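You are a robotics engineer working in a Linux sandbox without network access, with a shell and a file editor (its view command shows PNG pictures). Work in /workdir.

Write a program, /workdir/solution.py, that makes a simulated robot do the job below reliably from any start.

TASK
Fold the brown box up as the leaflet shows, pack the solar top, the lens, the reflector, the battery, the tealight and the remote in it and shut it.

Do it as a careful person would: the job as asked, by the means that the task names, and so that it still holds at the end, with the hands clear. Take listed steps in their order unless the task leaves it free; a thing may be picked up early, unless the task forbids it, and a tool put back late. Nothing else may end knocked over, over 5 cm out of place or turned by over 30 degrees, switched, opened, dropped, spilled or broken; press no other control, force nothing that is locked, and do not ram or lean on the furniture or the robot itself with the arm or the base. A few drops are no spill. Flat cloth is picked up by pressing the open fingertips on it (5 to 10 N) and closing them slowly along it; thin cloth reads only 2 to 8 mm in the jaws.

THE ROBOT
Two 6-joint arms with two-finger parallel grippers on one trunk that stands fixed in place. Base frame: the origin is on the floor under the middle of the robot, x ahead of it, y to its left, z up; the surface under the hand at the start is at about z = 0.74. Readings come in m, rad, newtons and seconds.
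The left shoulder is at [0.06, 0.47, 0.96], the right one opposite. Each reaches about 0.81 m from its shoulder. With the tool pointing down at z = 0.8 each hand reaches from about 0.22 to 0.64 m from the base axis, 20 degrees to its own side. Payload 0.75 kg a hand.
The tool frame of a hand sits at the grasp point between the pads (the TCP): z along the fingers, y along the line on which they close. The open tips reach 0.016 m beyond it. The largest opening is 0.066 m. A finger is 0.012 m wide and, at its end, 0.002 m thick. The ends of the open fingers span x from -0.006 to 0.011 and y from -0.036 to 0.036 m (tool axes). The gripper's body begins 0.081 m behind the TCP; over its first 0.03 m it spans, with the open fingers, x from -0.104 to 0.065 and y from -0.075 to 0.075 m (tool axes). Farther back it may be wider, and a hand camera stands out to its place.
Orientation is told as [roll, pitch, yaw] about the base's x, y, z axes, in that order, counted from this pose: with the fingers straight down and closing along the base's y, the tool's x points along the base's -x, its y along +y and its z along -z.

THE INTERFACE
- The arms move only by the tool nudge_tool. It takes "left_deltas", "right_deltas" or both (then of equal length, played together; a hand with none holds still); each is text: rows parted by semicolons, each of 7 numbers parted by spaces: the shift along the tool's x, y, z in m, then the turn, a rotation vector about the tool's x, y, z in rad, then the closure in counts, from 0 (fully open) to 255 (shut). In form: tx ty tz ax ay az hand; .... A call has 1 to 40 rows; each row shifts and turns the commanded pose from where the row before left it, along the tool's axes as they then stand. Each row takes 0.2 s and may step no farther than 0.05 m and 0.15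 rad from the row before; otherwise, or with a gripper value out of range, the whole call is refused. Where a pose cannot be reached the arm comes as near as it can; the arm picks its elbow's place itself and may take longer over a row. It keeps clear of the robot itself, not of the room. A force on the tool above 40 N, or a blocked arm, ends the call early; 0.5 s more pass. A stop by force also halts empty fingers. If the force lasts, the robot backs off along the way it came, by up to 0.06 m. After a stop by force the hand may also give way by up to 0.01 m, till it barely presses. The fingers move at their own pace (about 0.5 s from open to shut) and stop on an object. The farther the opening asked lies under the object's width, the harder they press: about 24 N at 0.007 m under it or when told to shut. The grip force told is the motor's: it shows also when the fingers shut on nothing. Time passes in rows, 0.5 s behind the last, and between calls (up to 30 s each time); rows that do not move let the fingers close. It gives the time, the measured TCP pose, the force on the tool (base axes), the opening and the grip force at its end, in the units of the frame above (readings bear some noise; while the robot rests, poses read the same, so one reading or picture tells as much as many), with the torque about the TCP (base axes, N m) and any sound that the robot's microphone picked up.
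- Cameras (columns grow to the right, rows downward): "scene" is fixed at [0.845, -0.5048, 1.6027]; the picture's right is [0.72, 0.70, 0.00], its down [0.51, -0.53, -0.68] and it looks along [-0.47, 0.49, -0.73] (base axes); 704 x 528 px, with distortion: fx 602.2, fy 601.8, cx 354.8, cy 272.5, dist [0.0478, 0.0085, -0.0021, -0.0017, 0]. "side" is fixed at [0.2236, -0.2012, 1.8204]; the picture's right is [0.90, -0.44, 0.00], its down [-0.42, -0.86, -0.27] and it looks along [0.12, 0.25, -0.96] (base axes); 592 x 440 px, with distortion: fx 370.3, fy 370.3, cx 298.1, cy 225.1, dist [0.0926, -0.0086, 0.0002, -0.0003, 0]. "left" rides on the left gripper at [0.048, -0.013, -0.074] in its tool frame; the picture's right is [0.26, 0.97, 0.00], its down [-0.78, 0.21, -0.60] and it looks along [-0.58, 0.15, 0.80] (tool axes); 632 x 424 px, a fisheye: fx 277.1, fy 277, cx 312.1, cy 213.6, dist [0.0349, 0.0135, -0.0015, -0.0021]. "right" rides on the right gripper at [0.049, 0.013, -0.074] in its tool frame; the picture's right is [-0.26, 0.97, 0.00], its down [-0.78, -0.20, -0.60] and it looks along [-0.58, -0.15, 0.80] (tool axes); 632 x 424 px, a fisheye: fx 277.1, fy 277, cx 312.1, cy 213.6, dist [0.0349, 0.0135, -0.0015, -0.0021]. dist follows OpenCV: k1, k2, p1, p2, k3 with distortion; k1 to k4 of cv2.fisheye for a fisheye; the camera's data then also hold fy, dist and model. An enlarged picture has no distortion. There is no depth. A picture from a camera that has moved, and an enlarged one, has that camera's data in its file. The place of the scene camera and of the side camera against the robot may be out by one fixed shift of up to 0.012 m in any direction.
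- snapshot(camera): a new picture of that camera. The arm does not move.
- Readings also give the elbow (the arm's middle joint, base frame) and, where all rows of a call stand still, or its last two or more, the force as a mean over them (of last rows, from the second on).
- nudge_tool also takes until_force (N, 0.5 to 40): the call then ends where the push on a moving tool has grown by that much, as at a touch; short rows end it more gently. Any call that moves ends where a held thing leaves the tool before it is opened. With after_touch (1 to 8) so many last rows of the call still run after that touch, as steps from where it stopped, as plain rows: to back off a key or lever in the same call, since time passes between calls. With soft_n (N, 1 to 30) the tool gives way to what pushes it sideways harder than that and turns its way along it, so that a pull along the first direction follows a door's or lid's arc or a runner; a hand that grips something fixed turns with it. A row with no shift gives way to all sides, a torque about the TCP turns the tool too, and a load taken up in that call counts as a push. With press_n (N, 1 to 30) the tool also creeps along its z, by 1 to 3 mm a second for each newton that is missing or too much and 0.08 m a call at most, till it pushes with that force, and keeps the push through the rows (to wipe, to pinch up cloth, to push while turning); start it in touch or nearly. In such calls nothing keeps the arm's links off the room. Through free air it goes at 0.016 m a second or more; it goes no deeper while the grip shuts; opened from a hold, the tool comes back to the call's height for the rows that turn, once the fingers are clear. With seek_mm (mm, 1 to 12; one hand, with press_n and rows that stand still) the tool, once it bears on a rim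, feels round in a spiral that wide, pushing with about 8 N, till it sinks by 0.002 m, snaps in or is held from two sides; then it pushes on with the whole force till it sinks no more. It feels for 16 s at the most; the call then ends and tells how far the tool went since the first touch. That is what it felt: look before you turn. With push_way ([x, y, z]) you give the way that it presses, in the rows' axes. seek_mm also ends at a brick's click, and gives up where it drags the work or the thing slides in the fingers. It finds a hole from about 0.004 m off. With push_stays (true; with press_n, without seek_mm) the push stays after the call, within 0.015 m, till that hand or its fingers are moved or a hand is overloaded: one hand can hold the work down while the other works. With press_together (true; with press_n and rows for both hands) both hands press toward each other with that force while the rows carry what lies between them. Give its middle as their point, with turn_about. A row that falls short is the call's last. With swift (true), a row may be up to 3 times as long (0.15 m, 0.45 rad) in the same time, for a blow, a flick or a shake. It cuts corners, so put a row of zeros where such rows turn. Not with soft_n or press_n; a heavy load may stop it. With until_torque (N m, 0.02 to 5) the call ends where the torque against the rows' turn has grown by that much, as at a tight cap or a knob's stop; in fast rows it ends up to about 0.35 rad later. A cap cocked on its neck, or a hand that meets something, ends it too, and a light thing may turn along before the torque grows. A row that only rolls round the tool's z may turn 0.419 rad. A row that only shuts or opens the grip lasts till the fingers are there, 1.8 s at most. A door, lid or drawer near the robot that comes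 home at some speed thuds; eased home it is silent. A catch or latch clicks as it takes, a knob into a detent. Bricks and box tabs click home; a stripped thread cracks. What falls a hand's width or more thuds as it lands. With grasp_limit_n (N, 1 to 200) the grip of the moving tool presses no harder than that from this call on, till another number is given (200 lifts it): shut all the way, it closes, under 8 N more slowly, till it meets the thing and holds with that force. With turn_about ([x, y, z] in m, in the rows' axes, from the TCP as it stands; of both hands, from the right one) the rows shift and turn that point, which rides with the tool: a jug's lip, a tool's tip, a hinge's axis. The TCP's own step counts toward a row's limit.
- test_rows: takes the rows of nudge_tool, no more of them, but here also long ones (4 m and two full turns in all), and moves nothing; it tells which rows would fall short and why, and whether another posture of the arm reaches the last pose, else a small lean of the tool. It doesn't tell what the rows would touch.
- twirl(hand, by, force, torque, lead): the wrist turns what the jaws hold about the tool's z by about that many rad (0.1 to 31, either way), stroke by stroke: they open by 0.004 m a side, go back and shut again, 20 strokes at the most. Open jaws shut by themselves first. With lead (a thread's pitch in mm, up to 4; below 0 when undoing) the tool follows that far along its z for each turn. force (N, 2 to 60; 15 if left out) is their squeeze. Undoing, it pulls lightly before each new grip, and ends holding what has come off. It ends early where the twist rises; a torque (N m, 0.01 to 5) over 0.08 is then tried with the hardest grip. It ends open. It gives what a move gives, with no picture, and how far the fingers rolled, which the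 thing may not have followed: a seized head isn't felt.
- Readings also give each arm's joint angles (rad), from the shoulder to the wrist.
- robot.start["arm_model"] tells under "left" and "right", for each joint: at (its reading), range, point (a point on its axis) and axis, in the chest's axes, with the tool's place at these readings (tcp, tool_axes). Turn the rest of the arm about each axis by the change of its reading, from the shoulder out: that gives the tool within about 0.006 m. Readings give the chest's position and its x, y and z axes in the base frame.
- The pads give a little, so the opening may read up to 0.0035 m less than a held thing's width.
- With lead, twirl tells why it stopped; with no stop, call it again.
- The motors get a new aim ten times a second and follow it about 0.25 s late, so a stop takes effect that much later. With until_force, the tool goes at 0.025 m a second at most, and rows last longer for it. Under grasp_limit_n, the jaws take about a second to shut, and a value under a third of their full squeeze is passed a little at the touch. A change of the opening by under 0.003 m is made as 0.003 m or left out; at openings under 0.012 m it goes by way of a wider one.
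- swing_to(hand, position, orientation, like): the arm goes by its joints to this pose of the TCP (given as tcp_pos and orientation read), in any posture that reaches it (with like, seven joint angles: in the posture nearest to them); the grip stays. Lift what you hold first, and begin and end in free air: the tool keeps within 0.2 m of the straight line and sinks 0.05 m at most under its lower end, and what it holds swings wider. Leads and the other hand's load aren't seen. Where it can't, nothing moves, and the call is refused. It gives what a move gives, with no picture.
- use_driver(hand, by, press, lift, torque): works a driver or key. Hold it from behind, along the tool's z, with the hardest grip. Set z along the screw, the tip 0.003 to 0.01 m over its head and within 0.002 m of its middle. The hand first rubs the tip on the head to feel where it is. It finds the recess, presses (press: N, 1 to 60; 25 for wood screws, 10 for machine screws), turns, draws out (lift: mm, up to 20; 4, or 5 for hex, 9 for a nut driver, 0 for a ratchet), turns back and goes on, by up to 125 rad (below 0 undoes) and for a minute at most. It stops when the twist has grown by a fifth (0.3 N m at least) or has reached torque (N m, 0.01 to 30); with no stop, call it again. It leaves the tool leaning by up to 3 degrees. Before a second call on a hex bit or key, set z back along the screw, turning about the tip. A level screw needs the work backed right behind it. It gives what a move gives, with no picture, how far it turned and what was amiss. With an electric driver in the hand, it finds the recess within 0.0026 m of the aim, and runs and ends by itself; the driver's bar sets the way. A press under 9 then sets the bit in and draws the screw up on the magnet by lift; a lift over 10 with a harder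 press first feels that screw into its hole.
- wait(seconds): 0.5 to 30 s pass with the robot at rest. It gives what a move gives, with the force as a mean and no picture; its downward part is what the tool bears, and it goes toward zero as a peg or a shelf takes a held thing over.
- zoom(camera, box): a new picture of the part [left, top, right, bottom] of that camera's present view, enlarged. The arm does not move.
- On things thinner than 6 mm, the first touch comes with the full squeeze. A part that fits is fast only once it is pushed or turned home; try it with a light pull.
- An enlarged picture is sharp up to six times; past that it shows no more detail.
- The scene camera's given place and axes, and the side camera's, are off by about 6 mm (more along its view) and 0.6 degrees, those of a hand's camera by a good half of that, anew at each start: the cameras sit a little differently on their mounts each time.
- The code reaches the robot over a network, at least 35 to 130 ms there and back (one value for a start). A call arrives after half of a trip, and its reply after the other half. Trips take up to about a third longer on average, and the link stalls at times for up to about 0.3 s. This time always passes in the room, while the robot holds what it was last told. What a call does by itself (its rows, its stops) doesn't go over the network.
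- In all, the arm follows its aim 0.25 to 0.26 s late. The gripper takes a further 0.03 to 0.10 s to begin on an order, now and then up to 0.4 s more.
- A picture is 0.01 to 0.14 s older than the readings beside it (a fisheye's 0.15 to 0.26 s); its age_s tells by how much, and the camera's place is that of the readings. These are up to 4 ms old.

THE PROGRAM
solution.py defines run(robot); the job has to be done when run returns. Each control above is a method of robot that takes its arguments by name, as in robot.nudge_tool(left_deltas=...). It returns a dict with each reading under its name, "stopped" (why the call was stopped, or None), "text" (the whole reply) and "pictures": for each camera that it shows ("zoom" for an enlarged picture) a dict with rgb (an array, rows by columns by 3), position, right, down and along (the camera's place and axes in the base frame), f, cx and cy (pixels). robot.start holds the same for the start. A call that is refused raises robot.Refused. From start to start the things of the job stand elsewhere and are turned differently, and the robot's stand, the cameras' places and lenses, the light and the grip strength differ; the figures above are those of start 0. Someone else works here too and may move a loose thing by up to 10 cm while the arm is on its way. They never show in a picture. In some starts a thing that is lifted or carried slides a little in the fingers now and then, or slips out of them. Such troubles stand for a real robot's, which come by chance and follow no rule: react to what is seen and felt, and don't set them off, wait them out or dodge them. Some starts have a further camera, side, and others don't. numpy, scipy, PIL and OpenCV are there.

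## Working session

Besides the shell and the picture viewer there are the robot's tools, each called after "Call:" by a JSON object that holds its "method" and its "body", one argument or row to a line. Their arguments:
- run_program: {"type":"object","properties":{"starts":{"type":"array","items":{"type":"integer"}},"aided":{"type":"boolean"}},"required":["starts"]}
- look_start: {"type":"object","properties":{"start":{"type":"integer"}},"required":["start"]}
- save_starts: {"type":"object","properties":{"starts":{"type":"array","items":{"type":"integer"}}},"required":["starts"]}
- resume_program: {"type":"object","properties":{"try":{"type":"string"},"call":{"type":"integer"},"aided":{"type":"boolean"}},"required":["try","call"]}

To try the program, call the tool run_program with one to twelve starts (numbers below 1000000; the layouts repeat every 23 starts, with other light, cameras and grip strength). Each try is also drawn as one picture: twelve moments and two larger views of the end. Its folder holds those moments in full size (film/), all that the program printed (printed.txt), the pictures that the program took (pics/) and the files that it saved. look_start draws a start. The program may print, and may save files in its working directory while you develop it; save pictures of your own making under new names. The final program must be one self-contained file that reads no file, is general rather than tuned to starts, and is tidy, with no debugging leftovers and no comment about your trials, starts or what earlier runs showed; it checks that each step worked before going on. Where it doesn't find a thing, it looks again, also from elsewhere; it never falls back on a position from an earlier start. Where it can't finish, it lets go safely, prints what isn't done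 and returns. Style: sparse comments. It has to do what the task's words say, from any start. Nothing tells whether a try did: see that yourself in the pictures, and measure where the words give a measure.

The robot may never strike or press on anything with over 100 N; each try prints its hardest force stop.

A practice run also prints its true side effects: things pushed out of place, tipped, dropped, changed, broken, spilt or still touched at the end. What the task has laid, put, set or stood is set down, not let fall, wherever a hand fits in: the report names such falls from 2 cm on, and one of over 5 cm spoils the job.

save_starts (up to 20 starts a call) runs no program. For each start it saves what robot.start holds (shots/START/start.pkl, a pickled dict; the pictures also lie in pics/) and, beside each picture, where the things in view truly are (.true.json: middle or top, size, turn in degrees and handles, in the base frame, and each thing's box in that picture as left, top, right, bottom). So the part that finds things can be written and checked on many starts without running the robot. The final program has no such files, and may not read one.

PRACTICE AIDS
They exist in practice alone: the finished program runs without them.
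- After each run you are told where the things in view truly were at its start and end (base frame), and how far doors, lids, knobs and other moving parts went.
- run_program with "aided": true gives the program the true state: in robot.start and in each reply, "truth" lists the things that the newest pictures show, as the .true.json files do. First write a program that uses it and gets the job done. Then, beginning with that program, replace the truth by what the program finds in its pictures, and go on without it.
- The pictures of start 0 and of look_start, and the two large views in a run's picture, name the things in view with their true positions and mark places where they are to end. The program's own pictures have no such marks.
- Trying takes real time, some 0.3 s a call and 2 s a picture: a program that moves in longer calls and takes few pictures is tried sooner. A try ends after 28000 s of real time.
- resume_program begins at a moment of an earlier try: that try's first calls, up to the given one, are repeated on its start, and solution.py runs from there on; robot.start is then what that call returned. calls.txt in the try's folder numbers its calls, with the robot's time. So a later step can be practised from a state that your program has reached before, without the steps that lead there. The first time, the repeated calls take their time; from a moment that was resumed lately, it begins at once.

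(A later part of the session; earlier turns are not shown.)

```bash
cd /workdir/dev; cat a_core.py; cat a_fold.py
```

```text
import numpy as np
import cv2
from scipy.ndimage import map_coordinates
from scipy.optimize import least_squares
from scipy.spatial.transform import Rotation

X, Y, Z = np.eye(3)
inv = np.linalg.inv
DOWN = np.diag([-1., 1., -1.])
UPPER_ARM, FOREARM, HAND = .3059, .3, .1998
UPPER_BEND = np.arctan2(.3, .06)
JOINT_LOW = np.array([-3.0, -1.78, .07, -3.0, -1.8, -3.0])
JOINT_HIGH = np.array([3.0, 1.19, 3.07, 3.0, 2.16, 3.0])
JOINT_FRICTION = np.array([.0035, .012, .0075, .004, .004, .004])
JOINT_STIFFNESS = np.array([110., 265., 230., 60., 80., 15.])
OPEN = .066


class Trouble(Exception):
    pass


def unit(v):
    v = np.asarray(v, float)
    return v / np.linalg.norm(v)


def polar(degrees):
    return np.array([np.cos(np.radians(degrees)), 0, np.sin(np.radians(degrees))])


def pose(R=np.eye(3), p=(0, 0, 0)):
    T = np.eye(4)
    T[:3, :3], T[:3, 3] = R, p
    return T


def shift(*p):
    return pose(p=np.hstack(p))


def rot(axis, degrees):
    return Rotation.from_rotvec(unit(axis) * np.radians(degrees)).as_matrix()


def turn(axis, degrees, about=(0, 0, 0)):
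    R = rot(axis, degrees)
    return pose(R, np.asarray(about) - R @ about)


def from_vector(v):
    return pose(Rotation.from_rotvec(v[3:]).as_matrix(), v[:3])


def to_vector(T):
    return np.r_[T[:3, 3], Rotation.from_matrix(T[:3, :3]).as_rotvec()]


def apply(T, points):
    return np.asarray(points, float) @ T[:3, :3].T + T[:3, 3]


def facing(z, y):
    """Tool axes with the fingers along z, closing as nearly along y as can be."""
    z = unit(z)
    y = unit(np.asarray(y, float) - np.dot(y, z) * z)
    return np.array([np.cross(y, z), y, z]).T


def fingertip(side=0, gap=0.):
    return np.array([.006, side * gap / 2, .016])


def tool_at(R, place, point=fingertip()):
    return pose(R, np.asarray(place, float) - R @ point)


class Arm:
    """Kinematics of one arm, its calibration and the state of its joints' friction."""

    def __init__(self, name, reply):
        self.name = name
        self.shoulder = np.array(reply['arm_model'][name]['point'][1]) + reply['chest position']
        self.signs = np.array([-1, 1, 1, -1, 1, -1]) if name == 'left' else np.ones(6)
        self.offsets, self.mount, self.eye = np.zeros(6), np.eye(4), None
        self.gap = reply[name + '_finger_gap']
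        self.trim = np.zeros(6)
        self.read(reply)
        self.restart()

    def read(self, reply):
        self.q = np.array(reply[self.name + '_joint angles'])[[0, 1, 3, 4, 5, 6]] * self.signs
        R = Rotation.from_euler('xyz', reply[self.name + '_orientation']).as_matrix() @ DOWN
        self.reading = pose(R, reply[self.name + '_tcp_pos'])
        self.opening = reply[self.name + '_finger_gap']

    def restart(self):
        self.sent, self.aim, self.way = self.reading, self.q, np.zeros(6)

    def forward(self, q):
        rise, dip = UPPER_BEND - q[1], q[1] + q[2] - np.pi / 2
        r = UPPER_ARM * np.cos(rise) + FOREARM * np.cos(dip)
        z = UPPER_ARM * np.sin(rise) - FOREARM * np.sin(dip)
        R = (Rotation.from_euler('ZY', [q[0], dip]) * Rotation.from_euler('XYX', q[3:])).as_matrix() @ rot(Y, 90)
        return pose(R, self.shoulder + [r * np.cos(q[0]), r * np.sin(q[0]), z] + HAND * R[:, 2])

    def true(self, q):
        return self.mount @ self.forward(q + self.offsets)

    def solve(self, T, near=None):
        """Joint readings that put the real tool at T, or None."""
        T = inv(self.mount) @ T
        w = T[:3, 3] - HAND * T[:3, 2] - self.shoulder
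        r, d = np.hypot(w[0], w[1]), np.linalg.norm(w)
        if not .1 < d < UPPER_ARM + FOREARM - .003:
            return None
        waist = np.arctan2(w[1], w[0])
        rise = np.arctan2(w[2], r) + np.arccos((UPPER_ARM ** 2 + d * d - FOREARM ** 2) / (2 * UPPER_ARM * d))
        dip = -np.arctan2(w[2] - UPPER_ARM * np.sin(rise), r - UPPER_ARM * np.cos(rise))
        M = Rotation.from_euler('ZY', [waist, dip]).as_matrix().T @ T[:3, :3] @ rot(Y, -90)
        a, b, c = Rotation.from_matrix(M).as_euler('XYX')
        if near is not None and np.cos(a - near[3]) < 0:
            a, b, c = a - np.copysign(np.pi, a), -b, c - np.copysign(np.pi, c)
        q = np.array([waist, UPPER_BEND - rise, dip + np.pi / 2 - UPPER_BEND + rise, a, b, c]) - self.offsets
        return q if np.all((q > JOINT_LOW) & (q < JOINT_HIGH)) else None

    def order(self, q):
        """The pose to command so that sag and friction leave the joints at q."""
        self.way = np.clip(self.way + (q - self.aim) / .001, -1, 1)
        self.aim = q
        upper, fore = UPPER_ARM * np.cos(UPPER_BEND - q[1]), FOREARM * np.sin(q[1] + q[2])
        sag = np.array([0, .004 + .045 * upper + .025 * fore, .025 * fore, 0, 0, 0])
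        return self.forward(q + JOINT_FRICTION * self.way - sag + self.trim)

    def pushing(self, T, force, point=fingertip()):
        """The pose to aim at so that the point of a tool held up at T pushes with that force."""
        q = self.solve(T, self.aim)
        if q is None:
            raise Trouble(f'the {self.name} hand cannot reach {np.round(T[:3, 3], 3)}')
        J = np.array([apply(self.true(q + e * 1e-5), point) - apply(T, point) for e in np.eye(6)]) / 1e-5
        return self.true(q + J @ force / JOINT_STIFFNESS)

    @property
    def now(self):
        return self.true(self.q)

    @property
    def goal(self):
        return self.true(self.aim)

    def tip(self, side=0):
        return apply(self.now, fingertip(side, self.opening))


class Rig:
    def __init__(self, robot):
        self.robot = robot
        self.left, self.right = self.arms = [Arm(name, robot.start) for name in ('left', 'right')]

    def call(self, control, **arguments):
        reply = getattr(self.robot, control)(**arguments)
        for arm in self.arms:
            arm.read(reply)
        return reply

    def swing(self, arm, T):
        q = arm.solve(T)
        if q is None:
            raise Trouble('a pose is out of reach')
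        sent = arm.order(q)
        angles = Rotation.from_matrix(sent[:3, :3] @ DOWN).as_euler('xyz')
        like = np.insert(q * arm.signs, 2, 0)
        self.call('swing_to', hand=arm.name, position=sent[:3, 3].tolist(), orientation=angles.tolist(), like=like.tolist())
        arm.sent = sent

    def move(self, ways, step=.03, **options):
        """Takes each arm through its waypoints: poses, or (pose, gap) pairs. False where a force stopped it."""
        ways = {arm: [w if isinstance(w, tuple) else (w, None) for w in way] for arm, way in ways.items()}
        length = max(map(len, ways.values()))
        last = {arm: (arm.goal, arm.gap, arm.aim) for arm in ways}
        plan = {arm: [] for arm in ways}
        for i in range(length):
            targets = {arm: way[min(i, len(way) - 1)] for arm, way in ways.items()}
            moves = {arm: to_vector(inv(last[arm][0]) @ targets[arm][0]) for arm in ways}
            count = max(max(np.linalg.norm(v[:3]) / step, np.linalg.norm(v[3:]) / min(.09, step * 10)) for v in moves.values())
            count = max(1, int(np.ceil(count - .01)))
            for arm, (T, gap) in targets.items():
                start, first_gap, q = last[arm]
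                gap = first_gap if gap is None else gap
                for t in np.arange(1, count + 1) / count:
                    q = arm.solve(start @ from_vector(moves[arm] * t), q)
                    if q is None:
                        raise Trouble(f'the {arm.name} hand cannot reach {np.round(T[:3, 3], 3)}')
                    plan[arm].append((q, first_gap + t * (gap - first_gap)))
                last[arm] = T, gap, q
        for i in range(0, len(plan[arm]), 40):
            texts = {}
            for arm, rows in plan.items():
                lines = []
                for q, arm.gap in rows[i:i + 40]:
                    sent = arm.order(q)
                    closure = int(np.clip(round(255 * (1 - arm.gap / OPEN)), 0, 255))
                    lines.append(' '.join(f'{v:.6f}' for v in to_vector(inv(arm.sent) @ sent)) + f' {closure}')
                    arm.sent = sent
                texts[arm.name + '_deltas'] = ';'.join(lines)
            reply = self.call('nudge_tool', **texts, **options)
            if reply['stopped']:
                print('stopped:', reply['stopped'])
                for arm in ways:
                    arm.restart()
                return False
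        return True

    def settle(self, arms, tolerance=.001, tries=4):
        """In free air: corrects what the friction model left over."""
        goals = {arm: arm.goal for arm in arms}
        for _ in range(tries):
            off = [arm for arm in arms if np.linalg.norm(apply(goals[arm], fingertip()) - arm.tip()) > tolerance]
            if not off:
                return
            for arm in off:
                arm.trim = np.clip(arm.trim + .8 * (arm.aim - arm.q), -.015, .015)
                arm.aim = arm.q
            self.move({arm: [goals[arm]] for arm in off})

    def look(self, camera, pause=.6):
        if pause:
            self.call('wait', seconds=pause)
        reply = self.robot.snapshot(camera=camera)
        arm = {a.name: a for a in self.arms}.get(camera)
        return View(reply['pictures'][camera], camera, arm)


def corner(side=0, gap=0.):
    """The fingertip's corner that is lowest when the hand leans towards its camera."""
    return np.array([.011, side * gap / 2, .016])


def hinge(x, y, heading):
    """A crease's frame on the flat blank: x runs out along the flap, z up."""
    return pose(rot(Z, heading), (x, y, CARD / 2))


def stance(arm, H, lean, tilt=0):
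    """Tool axes that close along H's x, point back along it by tilt and lean to the shoulder; and which finger is outermost."""
    side = np.sign((arm.shoulder - H[:3, 3]) @ H[:3, 1])
    return H[:3, :3] @ rot(Y, tilt) @ rot(X, -side * lean) @ rot(Z, -side * 90) @ DOWN, side


class Hold:
    """One hand that pins the card to the table."""

    def __init__(self, rig, arm, B, spot, lean=35, force=20, hover=.005):
        self.rig, self.arm, self.force, self.hover = rig, arm, force, hover
        self.T = tool_at(stance(arm, B, lean)[0], apply(B, [*spot, CARD]), corner())
        rig.move({arm: [(shift(0, 0, .09) @ self.T, .012)]})
        rig.move({arm: [shift(0, 0, hover) @ self.T]}, step=.02)
        rig.settle([arm], .002)

    def against(self, push):
        return self.arm.pushing(self.T, -.45 * push * [1, 1, 0] - self.force * Z, corner())

    def press(self):
        self.rig.move({self.arm: [self.against(0 * Z)]}, step=.005)
        return self

    def release(self, height=.09):
        self.rig.move({self.arm: [shift(0, 0, self.hover) @ self.T]}, step=.008)
        self.rig.move({self.arm: [shift(0, 0, height) @ self.T]})


class Fold:
    """One hand that pushes a flap over, from where its rim stands a little off the table."""

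    def __init__(self, rig, arm, H, reach, start, lean=35, tilt=8):
        self.rig, self.arm, self.H, self.reach, self.start = rig, arm, H, reach, start
        self.R, self.side = stance(arm, H, lean, tilt)
        self.slope, self.depth, self.floor = 83 - tilt, .008 if tilt < 20 else .01, 0

    def touch(self):
        outside = self.tool(self.start, .008 * X)
        self.rig.move({self.arm: [(shift(0, 0, .09) @ outside, self.gap(self.start))]})
        self.rig.move({self.arm: [outside]}, step=.015)
        self.rig.settle([self.arm], .0015)
        self.rig.move({self.arm: [self.tool(self.start)]}, step=.004)
        return self

    def gap(self, angle):
        return np.interp(angle, [30, 60, 110, 150], [OPEN, .025, .025, .014])

    def point(self, angle):
        return corner(self.side, self.gap(angle))

    def place(self, angle):
        edge, face = self.reach * polar(angle) - CARD / 2 * polar(angle + 90), polar(max(angle, self.slope))
        return edge - face * min(self.depth, (edge[2] - self.floor) / face[2])

    def tool(self, angle, off=0 * X):
        return tool_at(self.R, apply(self.H, self.place(angle) + off), self.point(angle))

    def push(self, hold, top, dwell=4):
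        rig, arm, bias, angle = self.rig, self.arm, 0 * X, self.start
        for goal in [*np.arange(angle + 2, top - 3, 10), top, top, top]:
            ways = {arm: [], hold.arm: []}
            for angle in (angle + goal) / 2, goal:
                way = polar(max(angle + 90, self.slope + 85))
                force = self.H[:3, :3] @ way * (min(2.5 + .135 * angle, 7) if self.slope > 60 else 7) / (way @ polar(angle + 90))
                ways[arm].append((arm.pushing(self.tool(angle, bias), force, self.point(angle)), self.gap(angle)))
                ways[hold.arm].append(hold.against(force))
            if not rig.move(ways, step=.005):
                break
            if goal == top:
                rig.call('wait', seconds=dwell)
            miss = apply(inv(self.H) @ arm.now, self.point(angle)) - self.place(angle)
            bias = bias - .6 * miss
            note(rig, f' a {angle} e {1000*miss@polar(angle):.1f} {1000*miss@polar(angle+90):.1f} b {1000*bias@polar(angle):.1f} {1000*bias@polar(angle+90):.1f}', WATCH)
        back = [self.tool(a) for a in np.arange(angle, .5 * top, -10)] + [self.tool(.5 * top, .008 * X)]
        rig.move({arm: back[:5], hold.arm: [hold.against(0 * Z)]}, step=.008); note(rig,'back',WATCH)
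        rig.move({arm: back[5:] or back[-1:]}, step=.008); note(rig,'back',WATCH)
        rig.move({arm: [shift(0, 0, .05) @ back[-1]]}, step=.008)


def tip_up(rig, arm, B, sy, top=42):
    """Takes the near side and tips the tray about the crease of the wall that the other hand pins, which then stays a little raised."""
    T = pinch(rig, arm, tool_at(stance(arm, B, 25)[0], apply(B, [-.1015, -sy * .055, .028])))

    def tipped(angle):
        tip = apply(B @ turn(X, -sy * angle, [0, sy * .1065, CARD / 2]) @ inv(B) @ T, fingertip())
        return tool_at(rot(B[:3, 0], -.65 * sy * angle) @ T[:3, :3], tip)

    rig.move({arm: [arm.pushing(tipped(a), 2 * Z) for a in np.linspace(0, top, 8)]}, step=.012)
    rig.call('wait', seconds=6)
    note(rig, f'tipped gap {1000*arm.opening:.1f}', 'wall|side')
    rig.move({arm: [tipped(a) for a in np.linspace(top, 10, 6)]}, step=.012)
    let_go(rig, arm, tipped(12))


def finger_hull(R, side, gap, depth):
    """Corners of the part of a finger that lies less than depth above its tip, from the tip."""
    tip = (np.array([[x, side * (gap / 2 + y), .016] for x in (.001, .011) for y in (0, .002)]) - corner(side, gap)) @ R.T
    root = (np.array([[x, side * (gap / 2 + y), -.049] for x in (-.027, .029) for y in (.008, .027)]) - corner(side, gap)) @ R.T
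    return np.vstack([tip, tip + (root - tip) * ((depth - tip[:, 2:]) / (root - tip)[:, 2:])])


def fold_ear(rig, arm, B, sx, sy, top=158, start=-25):
    """Swings an ear of an upright side inwards, pushing low on it so that the side stays up."""
    pivot = np.array([sx * .1015, sy * .103, 0])
    R, side = stance(arm, B @ hinge(*pivot[:2], 90 - 90 * sx), 25)
    point = corner(side, OPEN)

    def push(angle):
        return np.array([-sx * np.cos(np.radians(angle)), -sy * np.sin(np.radians(angle)), 0])

    def place(angle, clear=0):
        along = np.array([-sx * np.sin(np.radians(angle)), sy * np.cos(np.radians(angle)), 0])
        height = np.interp(angle, [60, 120], [.012, .028])
        hull = finger_hull(B[:3, :3].T @ R, side, OPEN, .048 - height)
        reaches = hull @ push(angle)
        touch = np.average(hull, 0, np.exp(reaches / .002))
        return pivot + (.043 - touch @ along) * along - (reaches.max() + CARD / 2 + clear) * push(angle) + height * Z

    def tool(angle, clear=0, off=0 * X):
        return tool_at(R, apply(B, place(angle, clear) + off), point)

    rig.move({arm: [(shift(0, 0, .06) @ tool(start, .008), OPEN), tool(start, .008)]}, step=.015)
    rig.settle([arm], .002)
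    bias, angle = 0 * X, start
    for goal in [*np.arange(20, top - 5, 30), top, top, top]:
        angles = np.linspace(angle, goal, 4)[1:]
        rig.move({arm: [arm.pushing(tool(a, 0, bias), B[:3, :3] @ push(a) * np.clip(a / 20, 0, 2), point) for a in angles]}, step=.006)
        angle = goal
        if goal == top:
            rig.call('wait', seconds=3)
        miss = apply(inv(B) @ arm.now, point) - place(angle)
        bias = bias - .6 * miss
        note(rig, f' a {angle} e {1000*miss}', ('N' if sx<0 else 'F')+'('+('f' if sy>0 else 'b')+'ear|side)')
        if np.linalg.norm(miss) > .01:
            break
    back = [tool(a) for a in np.arange(angle, 80, -10)] + [tool(80, .004)]
    rig.move({arm: back + [shift(0, 0, .06) @ back[-1]]}, step=.01)


def roll_front(rig, arm, hold, B):
    """Raises the front wall and rolls the inner wall down over the ears with one finger, while the other comes to back the wall."""
    H = B @ hinge(-.01, .1065, 90)
    stages = np.array([(8, 0, 0), (40, 11, 9), (90, 11, 9), (90, 13, 12), (90, 100, 13), (90, 90, 90)])

    def place(angle):
        wall, top, _ = (np.interp(angle, stages.sum(1), column) for column in stages.T)
        edge = .051 * polar(wall) + .007 * polar(wall + top) + .049 * polar(angle) - CARD / 2 * polar(angle + 90)
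        face = polar(max(angle, 84))
        return edge - face * (min(.012, edge[2] / face[2]) if angle < 90 else np.interp(angle, [215, 240], [.012, .005]))

    def grip(angle):
        tilt = np.interp(angle, [140, 160, 180, 200, 230], [32, 25, 12, 0, -7])
        R, outer = stance(arm, H, np.interp(angle, [40, 160], [0, 25]), tilt)
        backing = (np.interp(angle, [160, 190, 230], [.014, .002, -.001]) - place(max(angle, 160))[0]) / np.cos(np.radians(tilt))
        gap = backing * np.interp(angle, [70, 130], [0, 1])
        return R, corner(-outer, gap + np.interp(angle, [150, 200], [.004, 0])), gap

    def tool(angle, off=0 * X):
        R, point, _ = grip(angle)
        return tool_at(R, apply(H, place(angle) + off), point)

    rig.move({arm: [(shift(0, 0, .09) @ tool(8, .01 * X), 0)]})
    rig.move({arm: [tool(8, .01 * X)]}, step=.015)
    rig.settle([arm], .0015)
    rig.move({arm: [tool(8)]}, step=.004)
    bias, angle = 0 * X, 8
    for goal in range(15, 241, 15):
        ways = {arm: [], hold.arm: []}
        for angle in np.linspace(angle, goal, 4)[1:]:
            way = polar(max(angle + 90, 155))
            force = way * np.interp(angle, [8, 50, 110, 115, 200, 210], [1.5, 3.5, 3.5, 7, 8, 9]) / (way @ polar(angle + 90))
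            force = H[:3, :3] @ np.minimum(force, [0, 0, np.inf])
            ways[arm].append((arm.pushing(tool(angle, bias), force, grip(angle)[1]), grip(angle)[2]))
            ways[hold.arm].append(hold.against(force))
        if not rig.move(ways, step=.006):
            break
        miss = apply(inv(H) @ arm.now, grip(angle)[1]) - place(angle)
        bias = bias - .6 * miss
        note(rig, f' a {angle:.0f} e {1000*miss[[0,2]]} b {1000*bias[[0,2]]} gap {1000*grip(angle)[2]:.0f} {1000*arm.opening:.0f}', WATCH)
    return H


def pinch(rig, arm, T):
    rig.move({arm: [(shift(0, 0, .07) @ T, .03)]})
    rig.move({arm: [T]}, step=.015)
    rig.settle([arm], .002)
    rig.move({arm: [(T, 0), T, T]})
    return T


def let_go(rig, arm, T):
    rig.move({arm: [(T, .03), T, shift(0, 0, .07) @ T]})


def take_front(rig, B):
    return pinch(rig, rig.left, tool_at(stance(rig.left, B @ hinge(0, .103, 90), 20)[0], apply(B, [.002, .103, .018])))


def carry(rig, B, G):
    """Takes the tray by its front wall and slides it to G."""
    T = G @ inv(B) @ take_front(rig, B)
    rig.move({rig.left: [T]}, step=.008)
    rig.settle([rig.left], .002)
    let_go(rig, rig.left, T)


def slip_under(rig, B, T):
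    """Tilts the tray so that the lid leaves the table while the right hand's lower finger slides under it to T. The left hand keeps its grip."""
    left, right = rig.arms
    outside = shift(-.025 * B[:3, 1]) @ T
    rig.move({right: [(shift(0, 0, .09) @ outside, OPEN)]})
    rig.move({right: [outside]}, step=.015)
    held = take_front(rig, B)
    rig.move({left: [B @ turn(X, -15, [0, .106, 0]) @ inv(B) @ held] * 2}, step=.005)
    note(rig, ' tilted', WATCH)
    rig.move({right: [T]}, step=.01)
    rig.settle([right], .0015)
    rig.move({left: [held] * 2}, step=.005)
    note(rig, ' lowered', WATCH)
    return held


def raise_wing(rig, B, sx, top=45):
    """Slips a finger under the end of a wing and bends it up while the other hand pins the lid."""
    arm = rig.right
    R, lower = stance(arm, B @ hinge(0, 0, -90), 15 * (sx > 0), 45)
    point = fingertip(lower, OPEN)

    def place(angle):
        x, _, z = .033 * polar(angle)
        return np.array([sx * (.098 + x + .0086), -.331, z - .006])

    def tool(angle, off=0 * X):
        return tool_at(R, apply(B, place(angle) + off), point)

    let_go(rig, rig.left, slip_under(rig, B, tool(16)))
    hold = Hold(rig, rig.left, B, (sx * .03, -.265), 45, 20, .015)
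    bias, angle = 0 * X, 16
    for goal in 16, 26, 36, top, top:
        ways = {arm: [], hold.arm: []}
        for angle in (angle + goal) / 2, goal:
            force = B[:3, :3] @ (9 * polar(angle + 90) * [sx, 0, 1] + 5 * Y)
            ways[arm].append(arm.pushing(tool(angle, bias), force, point))
            ways[hold.arm].append(hold.against(force))
        rig.move(ways, step=.004)
        if goal == top:
            rig.call('wait', seconds=2)
        miss = apply(inv(B) @ arm.now, point) - place(angle)
        bias = bias - .6 * miss
        note(rig, f' w {angle} e {1000*miss}', WATCH)
    rig.move({arm: [tool(20), tool(20, -.03 * Y), tool(20, .06 * Z - .04 * Y)], hold.arm: [hold.against(0 * Z)]}, step=.008)
    return hold


def raise_lid(rig, B, start=3):
    """Holds the tray and lifts the lid by its end till the back wall stands, then lets it come back to where it rests."""
    arm, H = rig.right, B @ hinge(-.05, -.1065, -90)
    R, lower = stance(arm, H, 10, 45)
    stages = np.array([(0, 0), (13, 10), (90, 10), (90, 25)])

    def gap(angle):
        return np.interp(angle, [50, 80], [OPEN, .01])

    def tool(angle, off=0 * X):
        wall = np.interp(angle, stages.sum(1), stages[:, 0])
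        edge = .0515 * polar(wall) + .2025 * polar(angle) - CARD / 2 * polar(angle + 90)
        place = edge - np.interp(angle, [start, 40, 80], [.016, .016, .022]) * polar(max(angle, 38))
        return tool_at(R, apply(H, place + off), corner(lower, gap(angle)))

    held = slip_under(rig, B, tool(start))
    rig.move({rig.left: [rig.left.pushing(B @ turn(X, 9, [0, .103, .018]) @ inv(B) @ held, -8 * Z)]}, step=.005)
    for angles in np.linspace(start, 60, 8), np.linspace(65, 115, 8):
        rig.move({arm: [(arm.pushing(tool(a), H[:3, :3] @ polar(a + 90) * 1.5), gap(a)) for a in angles]}, step=.012)
        note(rig, f' lid {angles[-1]}', WATCH)
    rig.call('wait', seconds=6)
    rig.move({arm: [tool(a) for a in np.linspace(115, 80, 5)] + [tool(80, .11 * X - .04 * Z)]}, step=.02)
    let_go(rig, rig.left, held)


def shut_lid(rig, B):
    """The right hand brings the lid down and backs the box, while the left hand stops it sliding and then tucks the flap in."""
    left, right = rig.arms
    H, F = B @ hinge(-.04, -.1065, -90), B @ hinge(0, 0, 90)
    stages = np.array([(45, 10), (90, 18), (90, 100)])

    def place(angle):
        wall = np.interp(angle, stages.sum(1), stages[:, 0])
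        return .0515 * polar(wall) + .05 * polar(angle) - CARD / 2 * polar(angle + 90)

    def grip(angle):
        R, lower = stance(right, H, 15, np.interp(angle, [65, 120], [60, 30]))
        gap = np.interp(angle, [150, 160], [OPEN, .058])
        return R, corner(-lower, gap), gap

    def closer(angle, off=0 * X, push=0 * X):
        R, point, gap = grip(angle)
        force = H[:3, :3] @ polar(angle + 90) * np.interp(angle, [60, 108, 115], [0, 3.5, 7]) + push
        return right.pushing(tool_at(R, apply(H, place(angle) + off), point), force, point), gap

    def tucker(y, z, push=0):
        R, lower = stance(left, F, 0, 45)
        return left.pushing(tool_at(R, apply(F, [y, 0, z - CARD / 2])), -push * F[:3, 0])

    rig.move({left: [(tucker(.135, .11), 0)], right: [closer(58, .06 * polar(30))]})
    rig.move({left: [tucker(.12, .042), tucker(.111, .04)], right: [closer(58, .01 * X), closer(58)]}, step=.012)
    bias, angle = 0 * X, 58
    for goal in 85, 110, 125, 135, 145, 155, 161, 161:
        angles = np.linspace(angle, goal, 4)[1:]
        rig.move({right: [closer(a, bias) for a in angles], left: [tucker(.11, .04, np.interp(a, [70, 115, 155], [0, 5, 0])) for a in angles]}, step=.008)
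        angle = goal
        miss = apply(inv(H) @ right.now, grip(angle)[1]) - place(angle)
        bias = bias - .6 * miss
        note(rig, f' a {angle} e {1000*miss[[0,2]]}', WATCH)
    rig.move({left: [tucker(.15, .045), tucker(.15, .088), tucker(.125, .088)]}, step=.015)
    rig.settle([left], .002)
    for y, z, push, angle in (.112, .088, 3, 161), (.096, .086, 7, 161), (.083, .084, 9, 161), (.085, .07, 9, 165), (.087, .056, 9, 170), (.087, .053, 9, 173):
        rig.move({left: [tucker(y, z, push)], right: [closer(angle, bias, push * F[:3, 0])]}, step=.005)
        note(rig, f' t {y} {z} {1000*apply(inv(F), left.tip())}', WATCH)
    rig.move({left: [tucker(.11, .06), tucker(.13, .12)], right: [closer(174, bias)]}, step=.008)
    note(rig, ' out', WATCH)
    rig.move({right: [closer(150), (shift(0, -.05, .08) @ closer(150)[0], OPEN)]}, step=.015)
    note(rig, ' off', WATCH)
    T = tool_at(stance(left, B, 15)[0], apply(B, [0, .07, .053]))
    rig.move({left: [shift(0, 0, .07) @ T, shift(0, 0, .03) @ T]})
    rig.move({left: [T, left.pushing(T, -12 * Z), left.pushing(T, -12 * Z)]}, step=.005)
    note(rig, ' pressed', WATCH)
    rig.move({left: [shift(0, 0, .1) @ T]}, step=.015)
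```

```bash
cd /workdir/dev; cat a_vis.py; cat a_pack.py; cat x_dev.py; cat mk.sh; cat dry.py; cat off.py
```

```text
class View:
    """A picture with its camera. T is the camera's pose: x right, y down, z along."""

    def __init__(self, picture, name, arm=None):
        self.name, self.arm, self.rgb = name, arm, picture['rgb']
        self.model, self.dist = picture.get('model'), picture.get('dist')
        self.focal = np.array([picture['f'], picture.get('fy', picture['f'])])
        self.centre = np.array([picture['cx'], picture['cy']])
        u, _, v = np.linalg.svd(np.array([picture['right'], picture['down'], picture['along']]).T)
        self.T = pose(u @ v, picture['position'])
        if arm:
            if arm.eye is None:
                arm.eye = arm.first_eye = inv(arm.reading) @ self.T
            self.q = arm.q
            self.T = arm.now @ arm.eye

    def project(self, points, T=None):
        p = apply(inv(self.T if T is None else T), points)
        xy, z = p[..., :2], p[..., 2:]
        if self.model == 'fisheye':
            r = np.linalg.norm(xy, axis=-1, keepdims=True) + 1e-12
            a = np.arctan2(r, z)
            xy = xy / r * a * np.polyval([*self.dist[::-1], 1], a * a)
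        else:
            xy = xy / np.maximum(z, 1e-3)
            if self.model:
                k1, k2, p1, p2, k3 = self.dist
                x, y = xy[..., 0], xy[..., 1]
                r = x * x + y * y
                g = 1 + r * (k1 + r * (k2 + r * k3))
                xy = np.stack([x * g + 2 * p1 * x * y + p2 * (r + 2 * x * x), y * g + p1 * (r + 2 * y * y) + 2 * p2 * x * y], -1)
        return xy * self.focal + self.centre

    def inside(self, uv, margin=4):
        return np.all((uv > margin) & (uv < np.array(self.rgb.shape[1::-1]) - 1 - margin), -1)


def sample(image, uv):
    return map_coordinates(image, [uv[..., 1], uv[..., 0]], order=1, mode='nearest')


HALF_OUTLINE = [(0, .2135), (.039, .2135), (.040, .2165), (.071, .2165), (.073, .2135), (.0945, .2135), (.098, .1615), (.1045, .161),
                (.140, .161), (.150, .141), (.150, .104), (.1515, .103), (.1515, -.103), (.150, -.104), (.150, -.141), (.140, -.161),
                (.1045, -.161), (.098, -.164), (.106, -.1665), (.113, -.1715), (.122, -.182), (.131, -.195), (.139, -.210), (.139, -.337),
                (.098, -.353), (.097, -.3605), (.091, -.3605), (.080, -.403), (0, -.403)]
CARD = .003


def outline(step=.006):
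    """Points on the flat blank's upper rim, and the outward direction at each."""
    corners = np.array(HALF_OUTLINE + [(-x, y) for x, y in HALF_OUTLINE[-2:0:-1]])
    points, normals = [], []
    for a, b in zip(corners, np.roll(corners, -1, 0)):
        length = np.linalg.norm(b - a)
        if length > .009:
            count = int(length / step)
            for t in (np.arange(count) + .5) / count:
                points.append([*(a + t * (b - a)), CARD])
                normals.append(unit([a[1] - b[1], b[0] - a[0], 0]))
    return np.array(points), np.array(normals)


def sight_blank(view, T, spans=(30, 25, 20, 12, 6, 3, 3)):
    """The camera's pose against the flat blank, from the guess T, with its information matrix and the count of rim points that fit."""
    rgb = view.rgb.astype(np.float32)
    brown, grey = cv2.GaussianBlur(rgb[..., 0] - rgb[..., 2], (0, 0), .7), rgb.mean(2)
    rim, outward = outline()
    for span in spans:
        uv = view.project(rim, T)
        along = view.project(rim + 1e-4 * np.cross(Z, outward), T) - uv
        normal = along[:, ::-1] * [1, -1] / np.linalg.norm(along, axis=1)[:, None]
        normal *= np.sign((normal * (view.project(rim + 1e-4 * outward, T) - uv)).sum(1))[:, None]
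        s = np.arange(-span - 4, span + 4.01, .5)
        line = uv[:, None] + s[None, :, None] * normal[:, None]
        b, g = sample(brown, line), sample(grey, line)
        drop = (b[:, 6:-10] - b[:, 10:-6]) * (g[:, 16:] > .6 * g[:, :-16])
        i, k = np.arange(len(uv)), np.clip(drop.argmax(1), 1, drop.shape[1] - 2)
        before, peak, after = drop[i, k - 1], drop[i, k], drop[i, k + 1]
        found = s[8 + k] + .5 * np.clip(.5 * (before - after) / np.minimum(before - 2 * peak + after, -1e-6), -1, 1)
        ok = (peak > 12) & view.inside(uv)
        target = (uv + found[:, None] * normal)[ok]

        def misses(T):
            return ((view.project(rim[ok], T) - target) * normal[ok]).sum(1)

        for _ in range(5):
            r = misses(T)
            J = np.array([(misses(T @ from_vector(e * 1e-5)) - r) / 1e-5 for e in np.eye(6)]).T
            weighted = J.T / (1 + (r / max(span / 6, .5)) ** 2)
            T = T @ from_vector(-np.linalg.solve(weighted @ J + np.diag([10] * 3 + [.3] * 3) * span ** 2, weighted @ r))
    return T, weighted @ J, int((abs(r) < 1).sum())


def whitener(information):
    spread = inv(information + np.eye(6)) + np.diag([.0004 ** 2] * 3 + [.002 ** 2] * 3)
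    return np.linalg.cholesky(inv(spread)).T


def calibrate(arm, sightings):
    """Fits the arm's joint offsets, mount and camera mount to (joints, camera pose, whitener) triples."""
    spread = np.r_[[.035] * 6, [.008] * 3, [.005] * 3, [.003] * 3, [.006] * 3]

    def misses(x):
        v = x * spread
        arm.offsets = v[:6]
        arm.mount = shift(arm.shoulder) @ from_vector(v[6:12]) @ shift(-arm.shoulder)
        arm.eye = arm.first_eye @ from_vector(v[12:])
        return np.concatenate([W @ to_vector(inv(T) @ arm.true(q) @ arm.eye) for q, T, W in sightings] + [x])

    fit = least_squares(misses, np.zeros(18), loss='soft_l1', f_scale=2)
    return misses(fit.x)


ITEMS = {'solar top': ((.052, .052, .020), (.04, -.058)), 'lens': ((.051, .051, .022), (-.04, -.058)),
         'reflector': ((.044, .044, .025), (.04, -.002)), 'battery': ((.052, .034, .017), (-.04, .003)),
         'tealight': ((.038, .038, .026), (-.04, .058)), 'remote': ((.058, .034, .016), (.04, .056))}


def grasps(arm, name, P, Q):
    """Poses that take the item at P and set it down at Q (frames under the item, x along it), the plainest first."""
    length, width, height = ITEMS[name][0]
    found = []
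    for lean in 5, 15, 22, 30, 38:
        held = tool_at(rot(Y, lean) @ rot(Z, 180) @ DOWN, [0, 0, max(.4 * height, .004 + .005 * np.sin(np.radians(lean)))])
        for spin in range(0, 360, 180 if length > width else 15):
            take, put = P @ turn(Z, spin) @ held, Q @ held
            joints = [arm.solve(shift(0, 0, z) @ T) for T in (take, put) for z in (-.01, .07)]
            if all(q is not None and q[1] < 1.1 for q in joints):
                found.append((lean + 10 * np.abs(joints[0] - joints[2])[3:].max(), take, put))
    return [grasp[1:] for grasp in sorted(found, key=lambda grasp: grasp[0])]


def pack(rig, arm, name, P, B):
    (length, width, height), slot = ITEMS[name]
    take, put = grasps(arm, name, P, B @ pose(rot(Z, 90), (*slot, CARD)))[0]
    up = shift(0, 0, .075)
    rig.move({arm: [(up @ take, min(OPEN, width + .02))]})
    rig.move({arm: [shift(0, 0, .03) @ take]}, step=.02)
    rig.settle([arm], .002)
    rig.move({arm: [take]}, step=.01)
    rig.settle([arm], .002)
    rig.move({arm: [(take, 0), take, take]})
    rig.move({arm: [up @ take, up @ put]}, step=.02)
    rig.move({arm: [shift(0, 0, .03) @ put]}, step=.015)
    rig.settle([arm], .002)
    rig.move({arm: [put, arm.pushing(put, -2 * Z)]}, step=.008)
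    held = arm.opening
    rig.move({arm: [(put, held + .01), put, put, up @ put]}, step=.015)
    t = rig.robot.truth[name]; print(name, 1000*held, 1000*apply(inv(truebox(rig)), t['centre']), t['tilt'])  # note(


import pickle, os
np.set_printoptions(linewidth=200, suppress=True, precision=1)
class Spy:
    def __init__(s, robot, n=0): s.r=robot; s.n=n; s.start=robot.start; s.Refused=robot.Refused; s.truth={}; s.note(robot.start)
    def note(s, r):
        for t in r.get('truth',[]) or []: s.truth[t['name']]=t
        s.fresh={t['name'] for t in r.get('truth',[]) or []}; s.last=r
    def __getattr__(s, k):
        def f(**kw):
            r=getattr(s.r,k)(**kw); s.n+=1; s.note(r); return r
        return f
def short(n): return n[10:].replace('right','N').replace('left','F').replace(' ','').replace('front','f').replace('back','b')
def ang(g): return ' '.join(f"{short(n)}={t['now']:.1f}" for n,t in g.robot.truth.items() if 'now' in t and abs(t['now'])>.5 and n in g.robot.fresh)
def truebox(g):
    t=g.robot.truth['brown box']; return pose(rot(Z,t['yaw']+180),[*t['centre'][:2],.74])
def tell(g,tag,*arms):
    B=inv(truebox(g)); t=g.robot.truth['brown box']; s=tag
    for a in arms:
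        s+=f" {a.name[0]} tip {1000*apply(B,a.tip())} off {1000*(a.tip()-apply(a.goal,fingertip()))} F {np.round(g.robot.last[a.name+'_ft_force'])} gap {1000*a.opening:.0f}"
    print(s,'|',ang(g),'| box',t['centre'],t['yaw'],t['tilt'])
def save(g,name):
    r=g.robot; g.robot=None; pickle.dump((g,r.n),open(name+'.pkl','wb')); g.robot=r; print('saved',name,'call',r.n)
class U(pickle.Unpickler):
    def find_class(s,m,n): return globals()[n] if n in globals() and isinstance(globals()[n],type) else super().find_class(m,n)
def load(robot,path):
    d,n=pickle.load(open('/workdir/runs/'+path+'.pkl','rb'))
    def mk(o):
        if isinstance(o,dict) and '__cls' in o:
            if id(o) not in seen:
                x=seen[id(o)]=object.__new__(globals()[o['__cls']]); x.__dict__.update({k:mk(v) for k,v in o.items() if k!='__cls'})
            return seen[id(o)]
        if isinstance(o,(list,tuple)): return type(o)(mk(v) for v in o)
        if isinstance(o,dict): return {k:mk(v) for k,v in o.items()}
        return o
    seen={}; g=mk(d); g.robot=Spy(robot,n); return g
def save(g,name):
    seen={}
    def un(o):
        if isinstance(o,Spy): return None
        if type(o).__name__ in globals() and isinstance(o,globals()[type(o).__name__]) and hasattr(o,'__dict__'):
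            if id(o) not in seen:
                x=seen[id(o)]={'__cls':type(o).__name__}; x.update({k:un(v) for k,v in o.__dict__.items()})
            return seen[id(o)]
        if isinstance(o,(list,tuple)): return type(o)(un(v) for v in o)
        if isinstance(o,dict): return {k:un(v) for k,v in o.items()}
        return o
    pickle.dump((un(g),g.robot.n),open(name+'.pkl','wb')); print('saved',name,'call',g.robot.n)
def aided_calibration(g):
    B=truebox(g)
    g.swing(g.right,pose(DOWN,[.3,-.45,1.0]))
    for arm,sg in ((g.left,1),(g.right,-1)):
        S=[]
        for yaw,lean,side,p in ((60,25,0,(.36,.1,.9)),(90,45,0,(.40,.02,.84)),(0,30,10,(.3,.05,.88)),(-30,20,-10,(.3,0,.92)),(120,35,20,(.5,.1,.87)),(160,30,10,(.5,.12,.92)),(90,10,-15,(.4,.12,.85)),(45,10,20,(.38,.08,.86))):
            R=rot(X,-sg*lean)@rot(Y,-side)@rot(Z,-sg*yaw)@DOWN
            T=pose(R,np.array(p)*[1,sg,1]+[0,-.1*(sg<0),0])
            if S: g.move({arm:[T]})
            else: g.swing(arm,T)
            v=g.look(arm.name); C,H,n=sight_blank(v,inv(B)@v.T)
            e=to_vector(inv(v.T)@B@C)
            if n>40: S.append((v.q,B@C,whitener(H))); r=calibrate(arm,S)
            print(arm.name,n,1000*e,round((r**2).sum()))
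        g.move({arm:[pose(DOWN,[.3,sg*.4,1.0])]})
        print(1000*arm.offsets,1000*to_vector(inv(arm.first_eye)@arm.eye))
def state(g): b=g.robot.truth['brown box']; return f"{ang(g)} box {b['centre'][:2]} {b['yaw']}"+(f" tilt {b['tilt']}" if b['tilt'] else '')
ARMLOG=[]
_read=Arm.read
def _logread(s,r):
    _read(s,r)
    if hasattr(s,'sent'): ARMLOG.append((s.name,s.sent,s.q,s.reading,r[s.name+'_ft_force'],r[s.name+'_ft_torque'],s.way))
Arm.read=_logread
def savelog(): pickle.dump(ARMLOG,open('armlog.pkl','wb'))
import re
def note(g,text,only=''):
    b=g.robot.truth['brown box']
    print(text,*[w for w in ang(g).split() if re.search(only,w) and abs(float(w.split('=')[1]))>1],b['centre'][:2],b['yaw'],*(['tilt',b['tilt']] if b['tilt'] else []))
_call=Rig.call
def _hear(g,c,**k):
    r=_call(g,c,**k)
    for l in r.get('text','').split('\n'):
        if re.search('sound|click|thud|heard',l,re.I): print('HEARD',l[:150])
    return r
Rig.call=_hear
def trueitem(g,n):
    t=g.robot.truth[n]; return pose(rot(Z,t['yaw']),[*t['centre'][:2],.74])
#!/bin/bash
cd /workdir/dev; cat a_*.py x_dev.py "$@" > ../solution.py; python3 -c "import ast;ast.parse(open('../solution.py').read())"
"""dry.py xN.py : runs an experiment with ideal arms; reports reach margins and hand clearances"""
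import sys,io,contextlib
exec(open("/workdir/dev/off.py").read())
from scipy.spatial import cKDTree
def boxpts(lo,hi,h=.008):
    ax=[np.linspace(a,b,max(2,int((b-a)/h)+1)) for a,b in zip(lo,hi)]
    P=np.stack(np.meshgrid(*ax),-1).reshape(-1,3)
    return P[np.any(np.isclose(P,lo)|np.isclose(P,hi),1)]
def hand(arm,gap):
    s=-1 if arm.name=='left' else 1
    body=[boxpts((-.02,-.076,-.1),(.02,.076,-.072)),boxpts((-.034,-.04,-.19),(.034,.04,-.095)),boxpts((.039,s*.013-.014,-.097),(.065,s*.013+.014,-.074)),boxpts((-.104,-.026,-.14),(-.03,.026,-.085))]
    f=[]
    for t in np.linspace(.12,1.3,14):
        u=min(t,1); z=.016-.065*t
        for sg in (1,-1):
            for x in np.linspace(.001-.028*u,.011+.018*u,5):
                for y in (gap/2+.008*u,gap/2+.002+.025*u): f.append((x,sg*y,z))
    return np.vstack(body),np.array(f)
LOG=[]; real={}
op=Arm.pushing
def pushing(s,T,F,point=fingertip()):
    A=op(s,T,F,point); real[s.name,tuple(np.round(A[:3,3],5))]=T; return A
Arm.pushing=pushing
def call(g,control,**kw):
    g.robot.n+=1; pts={}; row={}
    for a in g.arms:
        T=real.get((a.name,tuple(np.round(a.goal[:3,3],5))),a.goal); q=a.solve(T,a.aim); a.q=a.aim if q is None else q; a.opening=a.gap
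        b,f=hand(a,a.gap); b=apply(T,b); f=apply(T,f); P=np.vstack([b,f]); pts[a]=P
        n=a.name[0]
        row[n+'.reach']=.603-dist(a,a.goal); row[n+'.joint']=min((a.aim-JOINT_LOW).min(),(JOINT_HIGH-a.aim).min()); row[n+'.q4']=abs(a.aim[4])
        row[n+'.bodyz']=b[:,2].min()-.74; row[n+'.fingerz']=f[:,2].min()-.74; low=P[P[:,2]<.86]
        if len(low): row[n+'.xmin']=low[:,0].min(); row[n+'.leaflet']=(.60+.6*(low[:,2]-.74)-low[:,0]).min()
    row['hands']=cKDTree(pts[g.left]).query(pts[g.right])[0].min()
    LOG.append(row); return {'stopped':None}
Rig.call=call
Rig.look=lambda *a,**k: None
def report(tag=''):
    keys=sorted({k for r in LOG for k in r}); sys.stderr.write(tag+' '+str(len(LOG))+' calls: '+' '.join(f"{k}={min(r.get(k,9) for r in LOG):.3f}" for k in keys)+'\n'); LOG.clear()
def save(g,name): report(name)
exec(open(sys.argv[1]).read())
BOX=[float(v) for v in sys.argv[2].split(',')] if len(sys.argv)>2 else [.422,-.088,2]
class T0(dict):
    def __missing__(s,k):
        if k in ITEMS: return {'centre':{'solar top':[.328,.237,.75],'lens':[.311,.319,.75],'reflector':[.423,.219,.75],'battery':[.46,.361,.75],'tealight':[.532,.234,.75],'remote':[.632,.242,.75]}[k],'yaw':10,'tilt':0}
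        return {'now':20.,'centre':[BOX[0],BOX[1],.741],'yaw':BOX[2]-180,'tilt':0}
class Zero(dict):
    def __missing__(s,k): return np.zeros(3)
oc=carry
def carry(g,B,G):
    oc(g,B,G); BOX[:]=[G[0,3],G[1,3],np.degrees(np.arctan2(G[1,0],G[0,0]))]
ol=load
def load(robot,p):
    g=ol(robot,p); g.robot.truth=T0(); g.robot.last=Zero(); return g
try:
    with contextlib.redirect_stdout(io.StringIO()): run(Fake(7))
finally: report('end') if LOG else 0
import glob
src=''.join(open(f).read() for f in sorted(glob.glob('/workdir/dev/a_*.py')))+open('/workdir/dev/x_dev.py').read()
exec(src)
np.set_printoptions(precision=3)
def start(s): return pickle.load(open(f'/workdir/shots/{s}/start.pkl','rb'))
class Fake:
    def __init__(s,n): s.start=start(n); s.Refused=Exception
def dist(arm,T): return np.linalg.norm(T[:3,3]-HAND*T[:3,2]-arm.shoulder)
```

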